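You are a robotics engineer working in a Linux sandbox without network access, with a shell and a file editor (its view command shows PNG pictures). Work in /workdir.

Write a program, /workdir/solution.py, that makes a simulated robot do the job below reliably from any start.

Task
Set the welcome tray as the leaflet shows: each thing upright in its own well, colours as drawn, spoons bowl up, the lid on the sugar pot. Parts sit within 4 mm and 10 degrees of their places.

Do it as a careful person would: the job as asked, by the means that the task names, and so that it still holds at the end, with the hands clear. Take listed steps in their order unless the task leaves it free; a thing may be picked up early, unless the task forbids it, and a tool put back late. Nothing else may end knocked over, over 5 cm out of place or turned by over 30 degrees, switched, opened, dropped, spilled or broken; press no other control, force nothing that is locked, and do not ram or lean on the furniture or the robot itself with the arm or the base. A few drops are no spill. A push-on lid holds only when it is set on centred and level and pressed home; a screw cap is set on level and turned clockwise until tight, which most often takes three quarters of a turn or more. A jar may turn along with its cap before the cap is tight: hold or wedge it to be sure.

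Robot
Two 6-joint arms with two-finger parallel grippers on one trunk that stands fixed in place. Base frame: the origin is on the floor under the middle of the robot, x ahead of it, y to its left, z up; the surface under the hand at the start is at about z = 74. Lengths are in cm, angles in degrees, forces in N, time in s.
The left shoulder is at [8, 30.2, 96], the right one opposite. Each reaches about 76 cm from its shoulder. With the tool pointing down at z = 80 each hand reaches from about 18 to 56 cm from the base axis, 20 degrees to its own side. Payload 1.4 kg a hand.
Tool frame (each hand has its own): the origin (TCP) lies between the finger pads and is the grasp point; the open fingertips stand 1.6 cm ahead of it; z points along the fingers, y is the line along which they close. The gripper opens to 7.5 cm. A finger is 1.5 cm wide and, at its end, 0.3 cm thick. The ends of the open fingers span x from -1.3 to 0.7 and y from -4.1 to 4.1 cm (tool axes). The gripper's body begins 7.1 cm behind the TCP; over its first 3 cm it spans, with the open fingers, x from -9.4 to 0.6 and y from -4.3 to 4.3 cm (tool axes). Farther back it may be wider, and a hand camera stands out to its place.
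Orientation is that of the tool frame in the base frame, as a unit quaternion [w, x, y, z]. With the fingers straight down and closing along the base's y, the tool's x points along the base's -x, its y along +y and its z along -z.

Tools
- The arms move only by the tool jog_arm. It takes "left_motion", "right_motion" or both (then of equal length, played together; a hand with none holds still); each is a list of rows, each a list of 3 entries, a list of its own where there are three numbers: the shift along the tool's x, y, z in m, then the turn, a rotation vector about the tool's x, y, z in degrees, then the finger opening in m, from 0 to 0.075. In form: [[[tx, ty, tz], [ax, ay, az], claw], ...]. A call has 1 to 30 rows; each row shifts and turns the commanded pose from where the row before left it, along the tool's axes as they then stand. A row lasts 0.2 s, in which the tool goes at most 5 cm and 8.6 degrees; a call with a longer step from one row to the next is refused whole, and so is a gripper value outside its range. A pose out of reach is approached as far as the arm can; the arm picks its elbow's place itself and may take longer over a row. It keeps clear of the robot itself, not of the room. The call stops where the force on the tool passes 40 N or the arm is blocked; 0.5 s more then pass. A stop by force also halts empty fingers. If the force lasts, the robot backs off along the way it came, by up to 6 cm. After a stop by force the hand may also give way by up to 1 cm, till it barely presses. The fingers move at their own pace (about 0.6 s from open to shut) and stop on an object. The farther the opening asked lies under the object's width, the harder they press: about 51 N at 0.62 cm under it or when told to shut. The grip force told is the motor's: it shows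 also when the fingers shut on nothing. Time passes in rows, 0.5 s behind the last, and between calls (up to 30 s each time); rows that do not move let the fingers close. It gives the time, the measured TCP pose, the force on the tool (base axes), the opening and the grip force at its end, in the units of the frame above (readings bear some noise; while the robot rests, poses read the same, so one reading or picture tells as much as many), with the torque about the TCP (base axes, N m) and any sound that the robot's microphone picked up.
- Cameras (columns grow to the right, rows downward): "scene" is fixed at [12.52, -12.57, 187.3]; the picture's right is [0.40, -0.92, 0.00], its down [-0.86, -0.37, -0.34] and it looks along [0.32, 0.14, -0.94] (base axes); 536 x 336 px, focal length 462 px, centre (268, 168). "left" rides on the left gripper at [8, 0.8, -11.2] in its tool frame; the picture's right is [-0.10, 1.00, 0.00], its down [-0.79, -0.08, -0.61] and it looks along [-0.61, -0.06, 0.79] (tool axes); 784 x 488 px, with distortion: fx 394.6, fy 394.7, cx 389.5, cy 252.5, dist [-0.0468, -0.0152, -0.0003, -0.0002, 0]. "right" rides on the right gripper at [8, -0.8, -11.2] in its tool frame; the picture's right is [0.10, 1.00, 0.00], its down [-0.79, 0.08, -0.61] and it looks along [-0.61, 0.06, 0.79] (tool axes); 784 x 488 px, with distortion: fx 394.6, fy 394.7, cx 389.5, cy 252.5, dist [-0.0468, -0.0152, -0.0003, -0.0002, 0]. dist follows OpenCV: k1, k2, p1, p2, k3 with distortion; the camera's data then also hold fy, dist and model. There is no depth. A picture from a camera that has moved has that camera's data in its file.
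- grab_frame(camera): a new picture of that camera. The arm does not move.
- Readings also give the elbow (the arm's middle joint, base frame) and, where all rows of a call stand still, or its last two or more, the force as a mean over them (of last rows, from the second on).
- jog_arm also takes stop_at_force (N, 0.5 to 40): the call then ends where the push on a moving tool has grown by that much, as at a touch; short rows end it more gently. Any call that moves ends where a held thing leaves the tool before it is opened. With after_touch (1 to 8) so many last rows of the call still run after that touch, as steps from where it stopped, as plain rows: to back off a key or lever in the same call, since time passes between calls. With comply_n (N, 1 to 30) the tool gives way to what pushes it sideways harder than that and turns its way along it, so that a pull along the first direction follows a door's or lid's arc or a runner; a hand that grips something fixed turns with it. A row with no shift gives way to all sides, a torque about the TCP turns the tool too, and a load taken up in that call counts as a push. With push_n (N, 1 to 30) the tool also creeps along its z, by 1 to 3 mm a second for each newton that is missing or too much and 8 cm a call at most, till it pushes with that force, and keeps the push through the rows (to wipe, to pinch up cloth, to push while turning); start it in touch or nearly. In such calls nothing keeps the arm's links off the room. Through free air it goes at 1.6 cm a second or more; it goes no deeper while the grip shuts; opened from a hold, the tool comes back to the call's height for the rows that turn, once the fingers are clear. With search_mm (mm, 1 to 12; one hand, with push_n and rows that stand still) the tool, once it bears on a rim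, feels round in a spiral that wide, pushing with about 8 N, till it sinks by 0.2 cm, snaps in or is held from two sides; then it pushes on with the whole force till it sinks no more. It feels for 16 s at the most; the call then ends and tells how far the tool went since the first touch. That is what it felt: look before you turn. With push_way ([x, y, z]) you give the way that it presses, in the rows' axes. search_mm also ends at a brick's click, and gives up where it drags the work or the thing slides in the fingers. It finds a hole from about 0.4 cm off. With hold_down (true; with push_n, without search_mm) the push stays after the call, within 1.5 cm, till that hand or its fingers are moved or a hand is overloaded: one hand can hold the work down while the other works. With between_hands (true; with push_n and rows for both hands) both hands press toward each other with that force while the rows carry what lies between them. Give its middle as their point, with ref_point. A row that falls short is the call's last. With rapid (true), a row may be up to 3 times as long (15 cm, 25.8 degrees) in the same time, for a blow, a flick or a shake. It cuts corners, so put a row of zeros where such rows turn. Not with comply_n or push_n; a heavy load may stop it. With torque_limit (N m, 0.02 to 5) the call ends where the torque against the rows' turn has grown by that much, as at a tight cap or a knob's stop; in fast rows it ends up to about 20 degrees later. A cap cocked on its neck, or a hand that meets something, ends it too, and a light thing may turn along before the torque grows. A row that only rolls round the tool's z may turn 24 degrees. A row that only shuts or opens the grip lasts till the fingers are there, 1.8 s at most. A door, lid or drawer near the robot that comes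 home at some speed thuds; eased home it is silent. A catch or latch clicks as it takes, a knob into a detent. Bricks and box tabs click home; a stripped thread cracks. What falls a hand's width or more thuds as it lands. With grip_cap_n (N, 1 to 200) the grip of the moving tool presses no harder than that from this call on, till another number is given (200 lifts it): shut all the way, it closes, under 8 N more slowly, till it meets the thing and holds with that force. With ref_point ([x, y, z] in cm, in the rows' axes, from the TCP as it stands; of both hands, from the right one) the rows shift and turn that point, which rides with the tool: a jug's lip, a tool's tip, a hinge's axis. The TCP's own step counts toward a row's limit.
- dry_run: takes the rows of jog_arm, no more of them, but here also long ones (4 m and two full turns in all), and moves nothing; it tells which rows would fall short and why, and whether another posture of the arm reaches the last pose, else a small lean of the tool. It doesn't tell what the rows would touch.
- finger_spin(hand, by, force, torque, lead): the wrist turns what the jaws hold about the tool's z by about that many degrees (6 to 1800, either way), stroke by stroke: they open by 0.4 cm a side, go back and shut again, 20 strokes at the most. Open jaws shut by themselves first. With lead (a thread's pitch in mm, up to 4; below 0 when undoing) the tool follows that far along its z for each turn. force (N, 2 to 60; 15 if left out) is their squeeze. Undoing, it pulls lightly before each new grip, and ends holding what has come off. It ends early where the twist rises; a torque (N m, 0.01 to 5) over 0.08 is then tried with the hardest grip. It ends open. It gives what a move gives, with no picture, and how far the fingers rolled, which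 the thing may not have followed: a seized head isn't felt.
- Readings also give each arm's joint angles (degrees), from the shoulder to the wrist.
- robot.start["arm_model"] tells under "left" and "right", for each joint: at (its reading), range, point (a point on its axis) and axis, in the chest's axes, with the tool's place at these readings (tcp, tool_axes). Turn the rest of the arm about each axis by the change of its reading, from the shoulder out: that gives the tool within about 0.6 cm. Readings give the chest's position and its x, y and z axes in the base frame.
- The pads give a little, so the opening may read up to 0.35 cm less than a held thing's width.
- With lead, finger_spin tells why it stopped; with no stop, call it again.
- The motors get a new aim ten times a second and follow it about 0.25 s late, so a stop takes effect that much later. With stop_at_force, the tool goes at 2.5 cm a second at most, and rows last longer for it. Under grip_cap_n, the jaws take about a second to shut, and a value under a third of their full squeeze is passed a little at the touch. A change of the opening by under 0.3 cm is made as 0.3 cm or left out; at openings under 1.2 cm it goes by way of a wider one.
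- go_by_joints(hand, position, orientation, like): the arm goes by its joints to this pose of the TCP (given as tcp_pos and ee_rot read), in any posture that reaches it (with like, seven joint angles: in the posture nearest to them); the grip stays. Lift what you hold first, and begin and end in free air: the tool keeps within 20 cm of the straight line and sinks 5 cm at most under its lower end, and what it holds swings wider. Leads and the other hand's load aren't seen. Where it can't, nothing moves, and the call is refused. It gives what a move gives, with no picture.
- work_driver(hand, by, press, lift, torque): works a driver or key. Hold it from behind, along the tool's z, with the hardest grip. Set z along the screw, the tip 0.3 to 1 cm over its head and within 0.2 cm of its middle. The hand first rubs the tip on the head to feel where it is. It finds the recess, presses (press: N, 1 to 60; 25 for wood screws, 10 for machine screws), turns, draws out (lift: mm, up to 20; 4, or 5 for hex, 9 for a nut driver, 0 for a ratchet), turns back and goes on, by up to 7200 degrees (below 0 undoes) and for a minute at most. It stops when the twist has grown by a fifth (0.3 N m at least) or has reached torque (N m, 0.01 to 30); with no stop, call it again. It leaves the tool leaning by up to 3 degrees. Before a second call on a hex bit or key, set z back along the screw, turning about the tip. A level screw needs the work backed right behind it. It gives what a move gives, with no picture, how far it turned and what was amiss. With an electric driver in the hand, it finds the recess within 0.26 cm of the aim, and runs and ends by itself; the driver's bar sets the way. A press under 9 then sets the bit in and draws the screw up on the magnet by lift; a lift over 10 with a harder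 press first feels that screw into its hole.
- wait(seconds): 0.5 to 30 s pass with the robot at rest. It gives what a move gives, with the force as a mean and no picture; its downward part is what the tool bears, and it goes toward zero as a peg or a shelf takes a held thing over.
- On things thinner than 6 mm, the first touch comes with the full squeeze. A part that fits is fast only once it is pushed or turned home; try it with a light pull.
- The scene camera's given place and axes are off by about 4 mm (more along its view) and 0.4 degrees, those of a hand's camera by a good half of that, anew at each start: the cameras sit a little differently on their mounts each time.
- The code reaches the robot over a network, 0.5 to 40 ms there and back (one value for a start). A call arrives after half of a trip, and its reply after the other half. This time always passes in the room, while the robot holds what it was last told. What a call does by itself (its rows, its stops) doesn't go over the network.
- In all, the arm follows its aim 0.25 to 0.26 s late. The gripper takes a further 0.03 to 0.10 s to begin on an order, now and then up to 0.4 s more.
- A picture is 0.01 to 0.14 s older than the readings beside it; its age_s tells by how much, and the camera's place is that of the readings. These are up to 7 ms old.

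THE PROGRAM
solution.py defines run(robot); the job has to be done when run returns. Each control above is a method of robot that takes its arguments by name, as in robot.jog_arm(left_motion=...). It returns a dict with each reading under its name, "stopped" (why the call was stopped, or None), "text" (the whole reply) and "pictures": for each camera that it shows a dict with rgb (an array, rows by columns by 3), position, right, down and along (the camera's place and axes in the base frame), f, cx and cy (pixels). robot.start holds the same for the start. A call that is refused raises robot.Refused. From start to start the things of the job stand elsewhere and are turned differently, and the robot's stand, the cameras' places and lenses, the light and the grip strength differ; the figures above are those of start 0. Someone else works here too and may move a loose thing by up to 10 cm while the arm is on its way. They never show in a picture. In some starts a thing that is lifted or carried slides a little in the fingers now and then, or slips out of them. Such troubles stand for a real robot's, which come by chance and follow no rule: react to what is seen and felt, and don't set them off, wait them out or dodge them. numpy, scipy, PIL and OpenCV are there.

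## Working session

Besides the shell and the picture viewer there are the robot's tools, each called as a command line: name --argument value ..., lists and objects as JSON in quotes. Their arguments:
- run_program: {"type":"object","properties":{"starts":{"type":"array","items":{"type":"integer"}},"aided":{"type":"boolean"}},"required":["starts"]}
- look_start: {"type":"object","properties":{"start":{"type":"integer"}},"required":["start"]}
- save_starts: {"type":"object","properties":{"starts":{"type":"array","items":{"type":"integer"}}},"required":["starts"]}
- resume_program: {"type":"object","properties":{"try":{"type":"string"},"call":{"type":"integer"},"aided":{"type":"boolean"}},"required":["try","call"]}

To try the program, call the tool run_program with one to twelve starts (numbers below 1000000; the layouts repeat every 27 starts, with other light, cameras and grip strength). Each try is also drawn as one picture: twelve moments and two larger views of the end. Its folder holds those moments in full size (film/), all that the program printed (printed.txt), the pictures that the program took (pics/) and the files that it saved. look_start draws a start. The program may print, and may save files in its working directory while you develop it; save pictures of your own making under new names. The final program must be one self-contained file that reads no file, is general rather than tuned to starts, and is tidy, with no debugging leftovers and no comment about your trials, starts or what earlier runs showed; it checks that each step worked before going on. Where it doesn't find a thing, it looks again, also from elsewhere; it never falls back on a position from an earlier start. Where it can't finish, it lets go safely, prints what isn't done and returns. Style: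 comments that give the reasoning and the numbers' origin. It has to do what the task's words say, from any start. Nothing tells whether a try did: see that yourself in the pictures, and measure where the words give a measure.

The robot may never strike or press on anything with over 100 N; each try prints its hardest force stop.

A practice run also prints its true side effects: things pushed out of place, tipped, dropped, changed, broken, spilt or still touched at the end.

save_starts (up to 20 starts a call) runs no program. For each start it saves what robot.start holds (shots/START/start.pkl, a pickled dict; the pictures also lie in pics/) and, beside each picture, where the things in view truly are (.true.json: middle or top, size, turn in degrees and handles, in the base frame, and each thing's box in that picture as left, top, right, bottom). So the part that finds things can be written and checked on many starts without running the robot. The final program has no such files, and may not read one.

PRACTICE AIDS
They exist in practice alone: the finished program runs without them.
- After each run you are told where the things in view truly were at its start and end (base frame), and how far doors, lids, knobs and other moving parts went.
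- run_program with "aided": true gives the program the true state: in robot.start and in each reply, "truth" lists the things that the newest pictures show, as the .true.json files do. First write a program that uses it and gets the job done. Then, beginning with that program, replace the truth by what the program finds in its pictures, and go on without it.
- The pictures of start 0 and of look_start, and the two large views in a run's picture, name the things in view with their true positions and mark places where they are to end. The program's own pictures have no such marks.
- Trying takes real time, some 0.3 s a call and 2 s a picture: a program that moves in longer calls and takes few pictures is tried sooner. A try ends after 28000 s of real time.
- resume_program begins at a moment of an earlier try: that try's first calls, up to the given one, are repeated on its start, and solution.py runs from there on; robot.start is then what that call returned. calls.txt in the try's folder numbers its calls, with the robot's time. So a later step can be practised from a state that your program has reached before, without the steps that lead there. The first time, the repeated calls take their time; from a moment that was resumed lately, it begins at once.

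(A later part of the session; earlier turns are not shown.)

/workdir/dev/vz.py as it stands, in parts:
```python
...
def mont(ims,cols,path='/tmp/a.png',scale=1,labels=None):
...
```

run_program --starts '[6,9,10,11,16,20]' --aided true

```text
start 6: the program ran to its end; ended at 1913 s after 1270 calls; force stops 0; side effects: none; picture: runs/044_start6/film.png
truly, at the start (base frame, cm): blue tea carton middle [61.5, 18.8, 78.4], turned 20.0 degrees; green tea carton middle [59.2, 40.1, 78.4], turned -135.0 degrees; yellow tea carton middle [61.5, 28.7, 78.4], turned -90.0 degrees; shortbread packet middle [36.1, 25.5, 79.0], turned 28.0 degrees; shortbread packet middle [52.2, 40.3, 79.0], turned -21.0 degrees; small milk bottle middle [55.1, 21.1, 79.8], turned -89.0 degrees; mini red jam jar middle [55.3, 29.2, 77.4], turned 54.0 degrees; mini orange jam jar middle [32.8, 33.1, 77.4], turned -103.0 degrees; mini purple jam jar middle [45.0, 23.1, 77.4], turned 101.0 degrees; gold coffee capsule middle [28.9, 40.3, 75.5], turned 78.0 degrees; teal coffee capsule middle [45.6, 29.4, 76.7], turned 93.0 degrees; gold coffee capsule middle [35.6, 2.2, 76.7], turned 19.0 degrees; teal coffee capsule middle [29.8, 16.1, 75.5], turned -96.0 degrees; blue rimmed cup middle [32.9, -22.6, 78.1], turned -74.0 degrees; coffee spoon middle [62.4, -25.2, 80.9], turned -90.0 degrees; blue rimmed cup middle [34.0, -32.4, 78.1], turned 2.0 degrees
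truly, at the end (base frame, cm): blue tea carton middle [59.3, 11.6, 79.0], turned 90.0 degrees; green tea carton middle [59.3, 6.0, 79.0], turned -90.0 degrees; yellow tea carton middle [59.3, 0.0, 79.0], turned -90.0 degrees; shortbread packet middle [59.3, -6.1, 79.6], turned 90.0 degrees; shortbread packet middle [59.3, -10.6, 79.6], turned -90.0 degrees; small milk bottle middle [59.3, -16.7, 80.4], turned -175.0 degrees; mini red jam jar middle [52.5, 11.6, 78.2], turned 47.0 degrees; mini orange jam jar middle [52.5, 5.5, 78.2], turned 176.0 degrees; mini purple jam jar middle [52.5, -0.7, 78.2], turned 64.0 degrees; gold coffee capsule middle [45.7, 2.8, 77.7], turned -121.0 degrees; teal coffee capsule middle [45.7, 7.7, 77.7], turned 47.0 degrees; gold coffee capsule middle [45.8, 12.7, 77.7], turned 39.0 degrees; teal coffee capsule middle [45.8, -2.3, 77.7], turned 98.0 degrees; blue rimmed cup middle [44.9, -8.4, 79.1], turned -178.0 degrees; coffee spoon middle [53.0, -17.9, 81.0], turned -90.0 degrees; blue rimmed cup middle [44.8, -16.5, 79.1], turned 176.0 degrees
The tray is set.

start 9: the program ran to its end; ended at 1553 s after 1065 calls; force stops 0; side effects: none; picture: runs/044_start9/film.png
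truly, at the start (base frame, cm): blue tea carton middle [62.8, 16.2, 78.4], turned 75.0 degrees; green tea carton middle [62.1, 30.4, 78.4], turned 45.0 degrees; yellow tea carton middle [62.2, 24.1, 78.4], turned 114.0 degrees; shortbread packet middle [46.1, 35.8, 74.8], turned -2.0 degrees; shortbread packet middle [39.8, 23.6, 79.0], turned 114.0 degrees; small milk bottle middle [56.1, 10.1, 79.8], turned 7.0 degrees; mini red jam jar middle [52.2, 19.0, 77.4], turned -82.0 degrees; mini orange jam jar middle [53.5, 26.6, 77.4], turned 64.0 degrees; mini purple jam jar middle [38.9, 17.3, 77.4], turned 84.0 degrees; gold coffee capsule middle [34.2, 27.7, 76.7], turned 112.0 degrees; teal coffee capsule middle [33.7, -2.9, 76.7], turned -47.0 degrees; gold coffee capsule middle [37.8, 4.8, 76.7], turned 44.0 degrees; teal coffee capsule middle [36.5, 11.6, 76.7], turned -90.0 degrees; blue rimmed cup middle [36.6, -42.0, 78.1], turned -57.0 degrees; coffee spoon middle [62.4, -35.2, 80.9], turned -90.0 degrees; blue rimmed cup middle [48.7, -54.1, 78.1], turned 87.0 degrees
truly, at the end (base frame, cm): blue tea carton middle [59.4, 1.6, 79.0], turned 89.0 degrees; green tea carton middle [59.3, -4.2, 79.0], turned 89.0 degrees; yellow tea carton middle [59.4, -9.9, 79.0], turned 89.0 degrees; shortbread packet middle [59.4, -20.4, 79.6], turned -89.0 degrees; shortbread packet middle [59.4, -16.0, 79.6], turned 90.0 degrees; small milk bottle middle [59.4, -26.7, 80.4], turned -7.0 degrees; mini red jam jar middle [52.6, 1.6, 78.2], turned -91.0 degrees; mini orange jam jar middle [52.6, -4.5, 78.2], turned 28.0 degrees; mini purple jam jar middle [52.5, -10.6, 78.2], turned 24.0 degrees; gold coffee capsule middle [45.6, 2.7, 77.7], turned 61.0 degrees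; teal coffee capsule middle [45.8, -2.3, 77.7], turned -76.0 degrees; gold coffee capsule middle [45.8, -7.3, 77.7], turned 49.0 degrees; teal coffee capsule middle [45.8, -12.3, 77.7], turned -108.0 degrees; blue rimmed cup middle [45.0, -26.5, 79.1], turned 179.0 degrees; coffee spoon middle [53.1, -23.9, 81.0], turned -90.0 degrees; blue rimmed cup middle [44.9, -18.2, 79.1], turned 180.0 degrees
The tray is set.

start 10: the program ran to its end; ended at 1532 s after 1027 calls; force stops 0; side effects: none; picture: runs/044_start10/film.png
truly, at the start (base frame, cm): blue tea carton middle [51.1, 4.3, 78.4], turned -103.0 degrees; green tea carton middle [54.8, 25.0, 78.4], turned -93.0 degrees; yellow tea carton middle [51.5, 13.7, 78.4], turned -90.0 degrees; shortbread packet middle [28.1, 1.1, 79.0], turned -162.0 degrees; shortbread packet middle [30.7, 14.4, 79.0], turned 83.0 degrees; small milk bottle middle [39.8, 6.1, 79.8], turned 143.0 degrees; mini red jam jar middle [35.0, 14.0, 77.4], turned -90.0 degrees; mini orange jam jar middle [32.4, 7.5, 77.4], turned -124.0 degrees; mini purple jam jar middle [35.0, 25.1, 77.4], turned 114.0 degrees; gold coffee capsule middle [47.6, 23.2, 76.7], turned 27.0 degrees; teal coffee capsule middle [24.0, -17.8, 76.7], turned -102.0 degrees; gold coffee capsule middle [28.3, -7.1, 76.7], turned -173.0 degrees; teal coffee capsule middle [24.0, 12.1, 76.7], turned -30.0 degrees; blue rimmed cup middle [21.2, -31.6, 77.8], turned 82.0 degrees; coffee spoon middle [52.4, -40.2, 80.9], turned -90.0 degrees; blue rimmed cup middle [34.1, -50.0, 78.1], turned -37.0 degrees
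truly, at the end (base frame, cm): blue tea carton middle [49.2, -3.4, 79.0], turned -90.0 degrees; green tea carton middle [49.3, -9.2, 79.0], turned -90.0 degrees; yellow tea carton middle [49.3, -15.0, 79.0], turned -90.0 degrees; shortbread packet middle [49.3, -21.1, 79.6], turned 90.0 degrees; shortbread packet middle [49.3, -25.6, 79.6], turned 89.0 degrees; small milk bottle middle [49.3, -31.7, 80.4], turned 143.0 degrees; mini red jam jar middle [42.5, -3.3, 78.2], turned -47.0 degrees; mini orange jam jar middle [42.5, -9.5, 78.2], turned -141.0 degrees; mini purple jam jar middle [42.5, -15.8, 78.2], turned -9.0 degrees; gold coffee capsule middle [35.7, -12.4, 77.7], turned -52.0 degrees; teal coffee capsule middle [35.6, -7.4, 77.7], turned -50.0 degrees; gold coffee capsule middle [35.6, -2.2, 77.7], turned -22.0 degrees; teal coffee capsule middle [35.7, -17.3, 77.7], turned -59.0 degrees; blue rimmed cup middle [34.8, -31.4, 79.1], turned 170.0 degrees; coffee spoon middle [43.0, -28.9, 81.0], turned -90.0 degrees; blue rimmed cup middle [34.8, -23.3, 79.1], turned 175.0 degrees
The tray is set.

start 11: the program ran to its end; ended at 1732 s after 1175 calls; force stops 0; side effects: none; picture: runs/044_start11/film.png
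truly, at the start (base frame, cm): blue tea carton middle [58.4, 5.9, 78.4], turned 159.0 degrees; green tea carton middle [53.7, 23.4, 78.4], turned -70.0 degrees; yellow tea carton middle [56.5, 13.7, 78.4], turned -90.0 degrees; shortbread packet middle [48.5, 21.0, 79.0], turned -90.0 degrees; shortbread packet middle [47.2, 11.1, 79.0], turned -106.0 degrees; small milk bottle middle [46.7, 5.6, 79.8], turned -20.0 degrees; mini red jam jar middle [30.2, -15.0, 77.4], turned 145.0 degrees; mini orange jam jar middle [29.7, 12.0, 77.4], turned 21.0 degrees; mini purple jam jar middle [38.9, 13.0, 77.4], turned 77.0 degrees; gold coffee capsule middle [39.4, 6.6, 76.7], turned 94.0 degrees; teal coffee capsule middle [28.4, -5.3, 76.7], turned 52.0 degrees; gold coffee capsule middle [39.0, 21.5, 76.7], turned -91.0 degrees; teal coffee capsule middle [30.9, 5.4, 76.7], turned 163.0 degrees; blue rimmed cup middle [26.9, -42.7, 78.1], turned 19.0 degrees; coffee spoon middle [57.4, -40.2, 80.9], turned -90.0 degrees; blue rimmed cup middle [31.5, -59.8, 78.1], turned -81.0 degrees
truly, at the end (base frame, cm): blue tea carton middle [54.3, -3.2, 79.0], turned 90.0 degrees; green tea carton middle [54.2, -9.1, 79.0], turned -90.0 degrees; yellow tea carton middle [54.2, -14.9, 79.0], turned -90.0 degrees; shortbread packet middle [54.3, -25.5, 79.6], turned -90.0 degrees; shortbread packet middle [54.3, -21.1, 79.6], turned -90.0 degrees; small milk bottle middle [54.3, -31.7, 80.4], turned -18.0 degrees; mini red jam jar middle [47.5, -3.3, 78.2], turned 75.0 degrees; mini orange jam jar middle [47.5, -9.6, 78.2], turned 34.0 degrees; mini purple jam jar middle [47.6, -15.7, 78.2], turned 30.0 degrees; gold coffee capsule middle [40.7, -12.2, 77.7], turned 116.0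 degrees; teal coffee capsule middle [40.7, -7.2, 77.7], turned 53.0 degrees; gold coffee capsule middle [40.7, -2.4, 77.7], turned -131.0 degrees; teal coffee capsule middle [40.7, -17.4, 77.7], turned 60.0 degrees; blue rimmed cup middle [39.8, -31.5, 79.1], turned 178.0 degrees; coffee spoon middle [48.0, -28.9, 81.0], turned -90.0 degrees; blue rimmed cup middle [39.9, -23.3, 79.1], turned -178.0 degrees
The tray is set.

start 16: the program ran to its end; ended at 2123 s after 1469 calls; force stops 0; side effects: none; picture: runs/044_start16/film.png
truly, at the start (base frame, cm): blue tea carton middle [51.5, 0.9, 78.4], turned -90.0 degrees; green tea carton middle [38.4, 2.9, 78.4], turned 102.0 degrees; yellow tea carton middle [51.5, 8.7, 78.4], turned -90.0 degrees; shortbread packet middle [39.9, 26.3, 74.8], turned 3.0 degrees; shortbread packet middle [23.5, -14.6, 79.0], turned -30.0 degrees; small milk bottle middle [43.5, 2.0, 79.8], turned -90.0 degrees; mini red jam jar middle [37.4, 10.6, 77.4], turned 7.0 degrees; mini orange jam jar middle [29.7, 0.5, 77.4], turned 30.0 degrees; mini purple jam jar middle [46.9, 24.7, 76.0], turned -177.0 degrees; gold coffee capsule middle [27.0, 18.9, 76.7], turned 19.0 degrees; teal coffee capsule middle [24.5, -9.2, 76.7], turned -30.0 degrees; gold coffee capsule middle [22.8, 10.7, 76.7], turned 11.0 degrees; teal coffee capsule middle [43.7, 9.8, 76.7], turned 2.0 degrees; blue rimmed cup middle [25.6, -45.9, 78.1], turned 108.0 degrees; coffee spoon middle [52.4, -45.2, 80.9], turned -90.0 degrees; blue rimmed cup middle [38.5, -47.8, 78.1], turned -12.0 degrees
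truly, at the end (base frame, cm): blue tea carton middle [49.3, -8.4, 79.0], turned -90.0 degrees; green tea carton middle [49.3, -14.0, 79.0], turned -90.0 degrees; yellow tea carton middle [49.3, -19.9, 79.0], turned -90.0 degrees; shortbread packet middle [49.2, -30.4, 79.6], turned 90.0 degrees; shortbread packet middle [49.2, -26.1, 79.6], turned -90.0 degrees; small milk bottle middle [49.3, -36.8, 80.4], turned -79.0 degrees; mini red jam jar middle [42.4, -8.3, 78.2], turned -24.0 degrees; mini orange jam jar middle [42.5, -14.5, 78.2], turned 173.0 degrees; mini purple jam jar middle [42.5, -20.7, 78.2], turned -2.0 degrees; gold coffee capsule middle [35.7, -17.3, 77.7], turned 58.0 degrees; teal coffee capsule middle [35.7, -12.4, 77.7], turned 87.0 degrees; gold coffee capsule middle [35.7, -7.2, 77.7], turned 144.0 degrees; teal coffee capsule middle [35.7, -22.4, 77.7], turned -86.0 degrees; blue rimmed cup middle [34.8, -28.3, 79.1], turned -179.0 degrees; coffee spoon middle [43.0, -33.9, 81.0], turned -90.0 degrees; blue rimmed cup middle [34.9, -36.4, 79.1], turned 180.0 degrees
Not done: lid

start 20: the program ran to its end; ended at 1985 s after 1372 calls; force stops 0; side effects: none; picture: runs/044_start20/film.png
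truly, at the start (base frame, cm): blue tea carton middle [57.2, 16.8, 78.4], turned -5.0 degrees; green tea carton middle [57.8, 37.0, 76.3], turned 172.0 degrees; shortbread packet middle [35.0, 18.4, 79.0], turned -177.0 degrees; shortbread packet middle [40.3, 12.4, 79.0], turned 168.0 degrees; small milk bottle middle [49.2, 10.2, 79.8], turned -144.0 degrees; mini red jam jar middle [29.9, 20.1, 77.4], turned -86.0 degrees; mini orange jam jar middle [29.4, -17.8, 77.4], turned -133.0 degrees; mini purple jam jar middle [40.0, 26.5, 77.4], turned -90.0 degrees; gold coffee capsule middle [34.3, 13.6, 76.7], turned 178.0 degrees; teal coffee capsule middle [29.4, -25.7, 76.7], turned 4.0 degrees; gold coffee capsule middle [28.6, 11.9, 76.7], turned -23.0 degrees; teal coffee capsule middle [30.2, -2.0, 76.7], turned -133.0 degrees; blue rimmed cup middle [40.5, -37.8, 78.1], turned 97.0 degrees; coffee spoon middle [57.4, -35.2, 80.9], turned -90.0 degrees; blue rimmed cup middle [30.7, -47.8, 78.1], turned -168.0 degrees; coffee spoon middle [57.4, -40.0, 80.9], turned -90.0 degrees
truly, at the end (base frame, cm): blue tea carton middle [54.2, 1.8, 79.0], turned -90.0 degrees; green tea carton middle [54.2, -4.0, 79.0], turned -90.0 degrees; yellow tea carton middle [54.2, -9.8, 79.0], turned -90.0 degrees; shortbread packet middle [54.3, -20.5, 79.6], turned 90.0 degrees; shortbread packet middle [54.3, -16.1, 79.6], turned 90.0 degrees; small milk bottle middle [54.3, -26.7, 80.4], turned -152.0 degrees; mini red jam jar middle [47.4, 1.8, 78.2], turned 175.0 degrees; mini orange jam jar middle [47.5, -4.4, 78.2], turned 158.0 degrees; mini purple jam jar middle [47.4, -10.7, 78.2], turned 150.0 degrees; gold coffee capsule middle [40.7, -7.2, 77.7], turned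 -14.0 degrees; teal coffee capsule middle [40.7, -2.3, 77.7], turned 27.0 degrees; gold coffee capsule middle [40.6, 2.8, 77.7], turned -4.0 degrees; teal coffee capsule middle [40.7, -12.3, 77.7], turned -175.0 degrees; blue rimmed cup middle [39.8, -18.3, 79.1], turned 178.0 degrees; coffee spoon middle [47.3, -23.9, 81.0], turned -90.0 degrees; blue rimmed cup middle [39.9, -26.5, 79.1], turned 180.0 degrees
The tray is set.
```

```bash
cd /workdir/dev; python sm.py -q 6 9 10 11 16 20 | cut -c1-900; cat > ends.py <<'EOF'
# ends.py RUNNO: last film frames of a batch
import cv2,glob,sys,numpy as np,vz
ds=[d for a in sys.argv[1:] for d in sorted(glob.glob(f'/workdir/runs/{a}*'))]
vz.mont([cv2.imread(sorted(glob.glob(d+'/film/*'))[-1])[...,::-1] for d in ds],3,labels=[d.split('/')[-1] for d in ds])
EOF
python ends.py 044
```

```text
## 044_start6 1270 END cpu 358
  83   RECONSIDERED gold capsule s0.55 c0.61 t84 h-5 -> s0.66 c0.70 t84 h-180
83 blue tea: L36w2.2 ~ blue tea s0.73 c0.33 t0 h101 -> s0.78 c0.36 t21 h22; ! the yellow tea is not where it was; S (milk)L24w4.2 ! the milk needs another grip; (milk)L24w4.2 >24spot L50w2.2 ! the blue tea needs another grip; L30w2.2 ! the blue tea is not where it was; ~ teal capsule s0.61 c0.41 t84 h174 -> s0.82 c0.46 t84 h-4; S L46w4.6 ! the blue tea needs another grip; L55w4.6 >55 * True blue tea c0.50 s0.90 d0.09 err[-0.05 0.05 -0.01] tilt 0/0
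221 green tea: L36w4.6 ! the green tea is not where it was; S L46w4.6 ! the green tea needs another grip; L36w4.6 >36 * True green tea c0.53 s0.93 d0.07 err[-0.05 -0.01 0.02] tilt 1/0
333 shortbread 1: L55w3.0 ~ teal capsule s0.54 c0.43 t84 h-1 -> s0.58 c0.46 t84 h177; >55 True shortbread 1 c0.47 s0.72 d0.18 err[-0.08 -0.07 0.07] tilt 0/0
653 purple jam: L36w4.0 >36 **** True purple jam c0.28 s0.73 d0.04 err[-0.08 0.02 0.02] tilt 0/0
955 gold capsule 2: L-6w3.4 ~ gold capsule s0.38 c0.67 t84 h178 -> s0.51 c0.70 t84 h-0; ! the gold capsule needs another grip; L-29w3.4 ~ gold capsule s0.58 c0.54 t84 h-2 -> s0.81 c0.58 t84 h178; ! the gold capsule needs another grip; L-6w3.4 ~ gold capsule s0.53 c0.70 t84 h178 -> s0.58 c0.74 t84 h2; ! the gold capsule needs another grip; L-22w3.4 >62 slid *None >-13spot ~ gold capsule s0.42 c0.60 t84 h-149 -> s0.78 c0.78 t84 h32; R6w3.4 >6spot L56w3.4 >-28 * True gold capsule 2 c0.54 s0.93 d0.11 err[-0.07 -0.02 0.04] tilt 0/0
1168 cup 1: R24w5.7 ~ cup s0.28 c-0.40 t0 h-155 -> s0.31 c-0.14 t22 h180; ! the cup is not where it was; S R24w5.7 >24 True cup 1 c0.37 s0.64 d0.04 err[-0.09 0.08 0.12] tilt 1/0
## 044_start9 1065 END cpu 216
457 red jam: L24w4.0 ~ red jam s0.27 c0.62 t0 h134 -> s0.63 c0.43 t90 h-1; ! the red jam needs another grip; L15w4.0 ~ red jam s0.47 c0.42 t90 h2 -> s0.59 c0.71 t0 h-13; ! the red jam needs another grip; L24w4.0 ~ orange jam s0.48 c0.63 t0 h75 -> s0.66 c0.63 t90 h8; ~ orange jam s0.44 c0.65 t90 h6 -> s0.70 c0.75 t0 h90; >24 * True red jam c0.36 s0.75 d0.07 err[-0.04 0.11 -0.02] tilt 1/0
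543 purple jam: R36w4.0 ! the purple jam needs another grip; R36w4.0 >36 *** True purple jam c0.28 s0.78 d0.09 err[-0.03 0.01 -0.03] tilt 0/0
739 spoon 2: R37w2.1 >36 ** True spoon 2 c-0.02 s0.98 d0.31 err[-0.03 -4.  0.01] tilt 4/5
797 gold capsule 1: L0w3.4 ! the gold capsule had to be looked at from elsewhere; S L-0w3.4 >-0 True gold capsule 1 c0.65 s0.89 d0.05 err[-0.07 0.06 0.01] tilt 1/0
## 044_start10 1027 END cpu 224
159 yellow tea: L46w2.2 >46 ** True yellow tea c0.59 s0.97 d0.05 err[-0.  0.1 -0.04] tilt 1/0
373 red jam: L24w4.0 ! the red jam needs another grip; L24w4.0 >24 True red jam c0.54 s0.74 d0.07 err[-0.03 0.01 -0.06] tilt 1/0
454 purple jam: L36w4.0 ! the purple jam needs another grip; L36w4.0 >36 True purple jam c0.26 s0.57 d0.05 err[-0.08 0.14 0.03] tilt 1/0
845 cup 2: R-15w5.7 ! the cup needs another grip; ! nothing found that can be moved there; S R-16w5.7 ! the cup needs another grip; R-15w5.7 >-28spot R24w5.7 >24 R25w5.7 ! the cup needs another grip; R25w5.7 >24 R25w5.7 >24 ! The tray is set.; True cup 2 c0.31 s0.67 d0.12 err[-0.03 -0.18 0.08] tilt 1/0
## 044_start11 1175 END cpu 236
86 blue tea: R46w4.6 >46 slid None >53 True blue tea c0.54 s0.98 d0.02 err[-0.1 -0.01 0.01] tilt 1/0
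132 green tea: L46w4.6 ! the yellow tea is not where it was; S L24w4.6 >24spot R24w2.2 >24 True green tea c0.60 s0.98 d0.02 err[ 0.05 0.06 -0.03] tilt 0/0
291 shortbread 1: R36w1.6 ! the shortbread had to be looked at from elsewhere; R46w1.6 >46 True shortbread 1 c0.59 s0.86 d0.07 err[ 0.04 0.08 -0.01] tilt 1/0
565 orange jam: R24w4.0 ! the orange jam is not where it was; S L36w4.0 >36 True orange jam c0.50 s0.77 d0.06 err[-0.06 0.03 -0.01] tilt 0/0
937 teal capsule 2: R0w3.4 >-0 *****False ! the teal capsule does not go down there; >10spot R0w3.4 >0 True teal capsule 2 c0.56 s0.94 d0.11 err[-0.07 0.07 0.03] tilt 1/0
1096 cup 2: R9w5.7 ! the fingers met something at the cup; ! the right arm fell short; S r R5w5.7 >-0 ! The tray is set.; True cup 2 c0.37 s0.69 d0.19 err[-0.03 -0.02 0.04] tilt 0/0
## 044_start16 1469 END cpu 287
439 orange jam: R-0w4.0 ! the orange jam needs another grip; R0w4.0 >0 True orange jam c0.71 s0.82 d0.04 err[ 0.  0.03 -0.02] tilt 1/0
563 lid: R3w1.3 ! the fingers met something at the lid; S R-3w1.3 >-16 ! the lid slipped out of the fingers; S ['lid'] ! nothing found that can be moved there; S ['lid'] ! nothing found that can be moved there; S ['lid'] ! nothing found that can be moved there;
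1039 cup 1: R12w5.7 ! the cup is not where it was; S ['lid'] R12w5.7 >12 True cup 1 c0.39 s0.65 d0.16 err[-0.06 0.06 0.12] tilt 0/0
1204 lid: ! nothing found that can be moved there; S ['lid'] ! nothing found that can be moved there; S ['lid'] ! nothing found that can be moved there;
1335 lid: ! nothing found that can be moved there; S ['lid'] ! nothing found that can be moved there; S ['lid'] ! nothing found that can be moved there; ! lid;
## 044_start20 1372 END cpu 241
425 card: R-15w0.2 >34 ! the card slipped out of the fingers; S ['card'] ! nothing found that can be moved there; S ['card'] ! nothing found that can be moved there; S ['card'] ! nothing found that can be moved there;
1010 teal capsule 1: R-0w3.4 ! the teal capsule had to be looked at from elsewhere; S ['card'] R0w3.4 >-0 * True teal capsule 1 c0.57 s0.97 d0.05 err[0.06 0.01 0.01] tilt 1/0
1299 card: ! nothing found that can be moved there; S ! The tray is set.;
```

View /tmp/a.png

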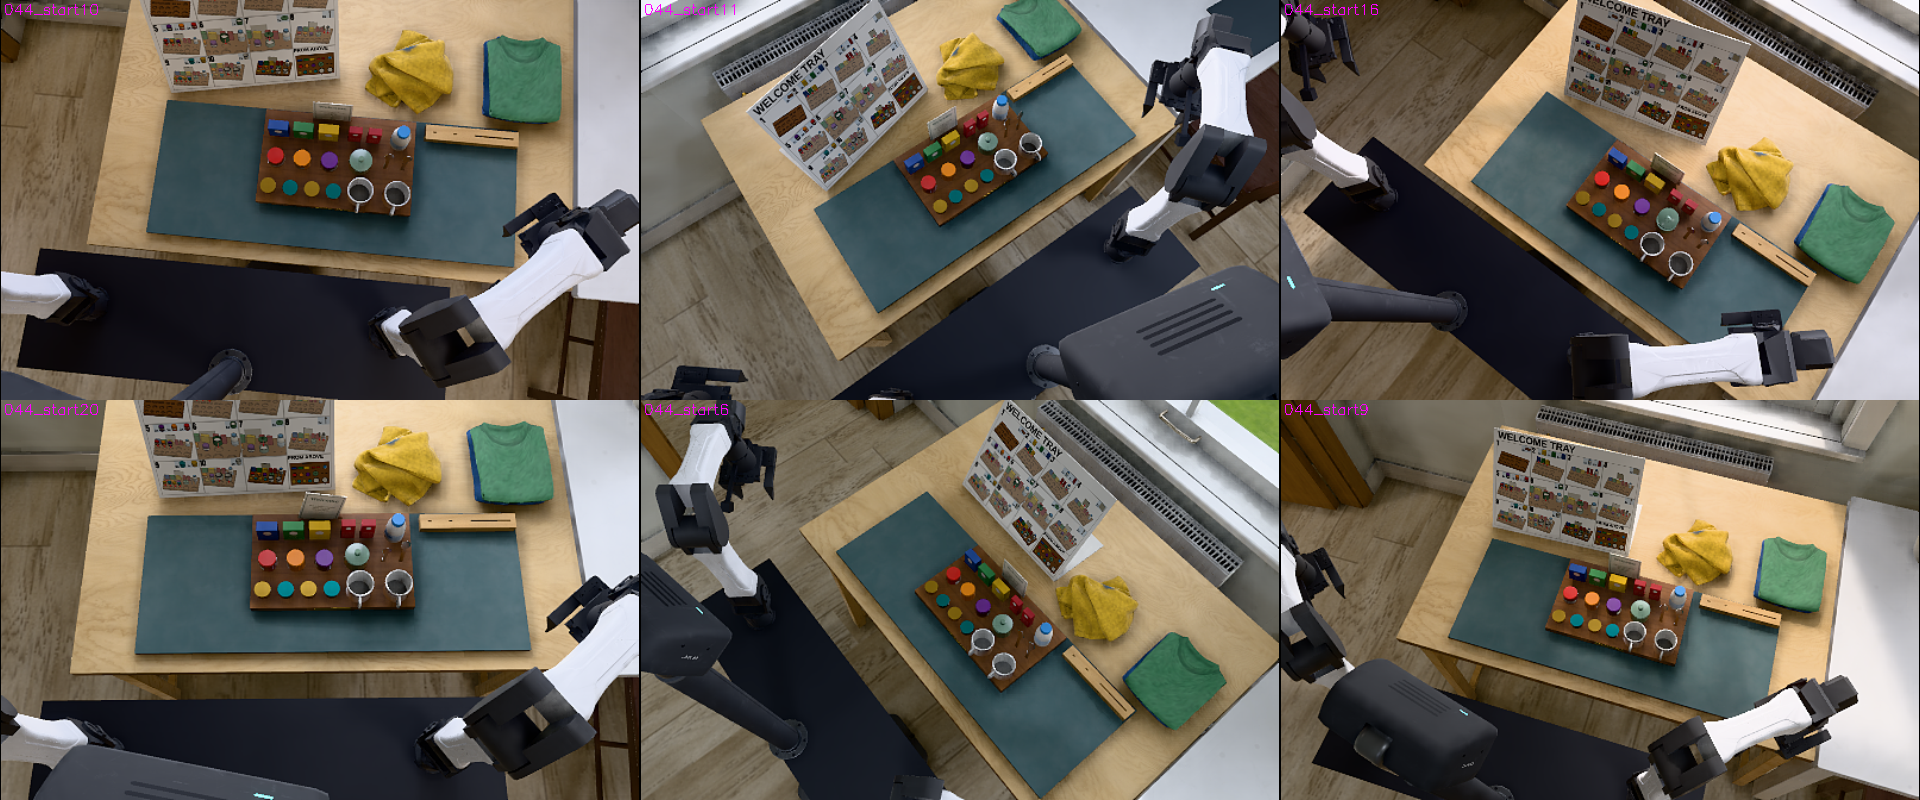

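```bash
cd /workdir; ls; ls runs | tail -12; wc -l src/*; cd dev; python sm.py 044_start16 2>&1 | tail -40
```

```text
data
dev
mont.py
pics
runs
shots
solution.py
src
start0
041_start1
041_start26
041_start3
041_start4
042_start1
043_start1
044_start10
044_start11
044_start16
044_start20
044_start6
044_start9
   197 src/10_geometry.py
   180 src/20_world.py
    80 src/22_colours.py
   104 src/25_kinds.py
   251 src/30_camera.py
   418 src/40_things.py
   416 src/50_arm.py
   241 src/55_plan.py
   728 src/60_job.py
  2615 total
## 044_start16 1469 END cpu 287
87 blue tea: R24w4.6 >24 True blue tea c0.48 s0.82 d0.08 err[ 0.08 0.08 -0.07] tilt 1/0
125 green tea: R0w2.2 >-0 True green tea c0.41 s0.82 d0.05 err[-0.01 0.06 0.02] tilt 0/0
162 yellow tea: R36w4.6 >36 True yellow tea c0.34 s0.93 d0.16 err[ 0.03 0.01 -0.06] tilt 1/0
199 shortbread 1: R12w3.0 >12 True shortbread 1 c0.62 s0.82 d0.18 err[ 0.03 -0.01 -0.03] tilt 0/0
235 shortbread 2: L-35w3.0 >55spot R-0w1.6 >-0 True shortbread 2 c0.48 s0.79 d0.13 err[-0.01 -0.01 0.04] tilt 1/0
307 milk: R24w4.2 >24 True milk c0.40 s0.88 d0.03 err[-0.02 0.08 -0.03] tilt 0/0
344 card: R-15w0.2 >12 True card c-0.27 s0.84 d0.20 [10.33 2.02 81.03] 
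402 red jam: R24w4.0 >24 * True red jam c0.37 s0.73 d0.08 err[-0.01 -0.01 0. ] tilt 0/0
439 orange jam: R-0w4.0 ! the orange jam needs another grip; R0w4.0 >0 True orange jam c0.71 s0.82 d0.04 err[ 0.  0.03 -0.02] tilt 1/0
484 purple jam: L-35w4.0 >55 * True purple jam c0.14 s0.75 d0.03 err[-0.05 -0.01 -0.01] tilt 1/0
523 pot: R0w5.2 >0 True pot c0.45 s0.68 d0.25 [-0.09 -5.34 78.26] 
563 lid: R3w1.3 ! the fingers met something at the lid; S R-3w1.3 >-16 ! the lid slipped out of the fingers; S ['lid'] ! nothing found that can be moved there; S ['lid'] ! nothing found that can be moved there; S ['lid'] ! nothing found that can be moved there;
806 spoon 1: R25w2.1 >24 True spoon 1 c0.03 s0.87 d0.23 err[ 0.04 0.07 -0.03] tilt 5/5
850 spoon 2: R25w2.1 >24 True spoon 2 c0.04 s0.91 d0.09 err[-0.22 -3.92 0.05] tilt 2/5
895 gold capsule 1: R-8w3.4 >0 True gold capsule 1 c0.64 s0.92 d0.04 err[-0.04 -0.02 0.05] tilt 1/0
931 teal capsule 1: R-0w3.4 >0 True teal capsule 1 c0.55 s0.95 d0.04 err[-0.07 0.04 0.02] tilt 0/0
967 gold capsule 2: R20w3.4 >24 True gold capsule 2 c0.58 s0.84 d0.03 err[-0.07 0.05 0.04] tilt 1/0
1003 teal capsule 2: R24w3.4 >24 True teal capsule 2 c0.51 s0.81 d0.05 err[-0.01 0.07 -0.05] tilt 1/0
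1039 cup 1: R12w5.7 ! the cup is not where it was; S ['lid'] R12w5.7 >12 True cup 1 c0.39 s0.65 d0.16 err[-0.06 0.06 0.12] tilt 0/0
1157 cup 2: R12w5.7 >12 True cup 2 c0.35 s0.57 d0.04 err[-0.2 -0.07 0.12] tilt 1/0
1204 lid: ! nothing found that can be moved there; S ['lid'] ! nothing found that can be moved there; S ['lid'] ! nothing found that can be moved there;
1335 lid: ! nothing found that can be moved there; S ['lid'] ! nothing found that can be moved there; S ['lid'] ! nothing found that can be moved there; ! lid;
```

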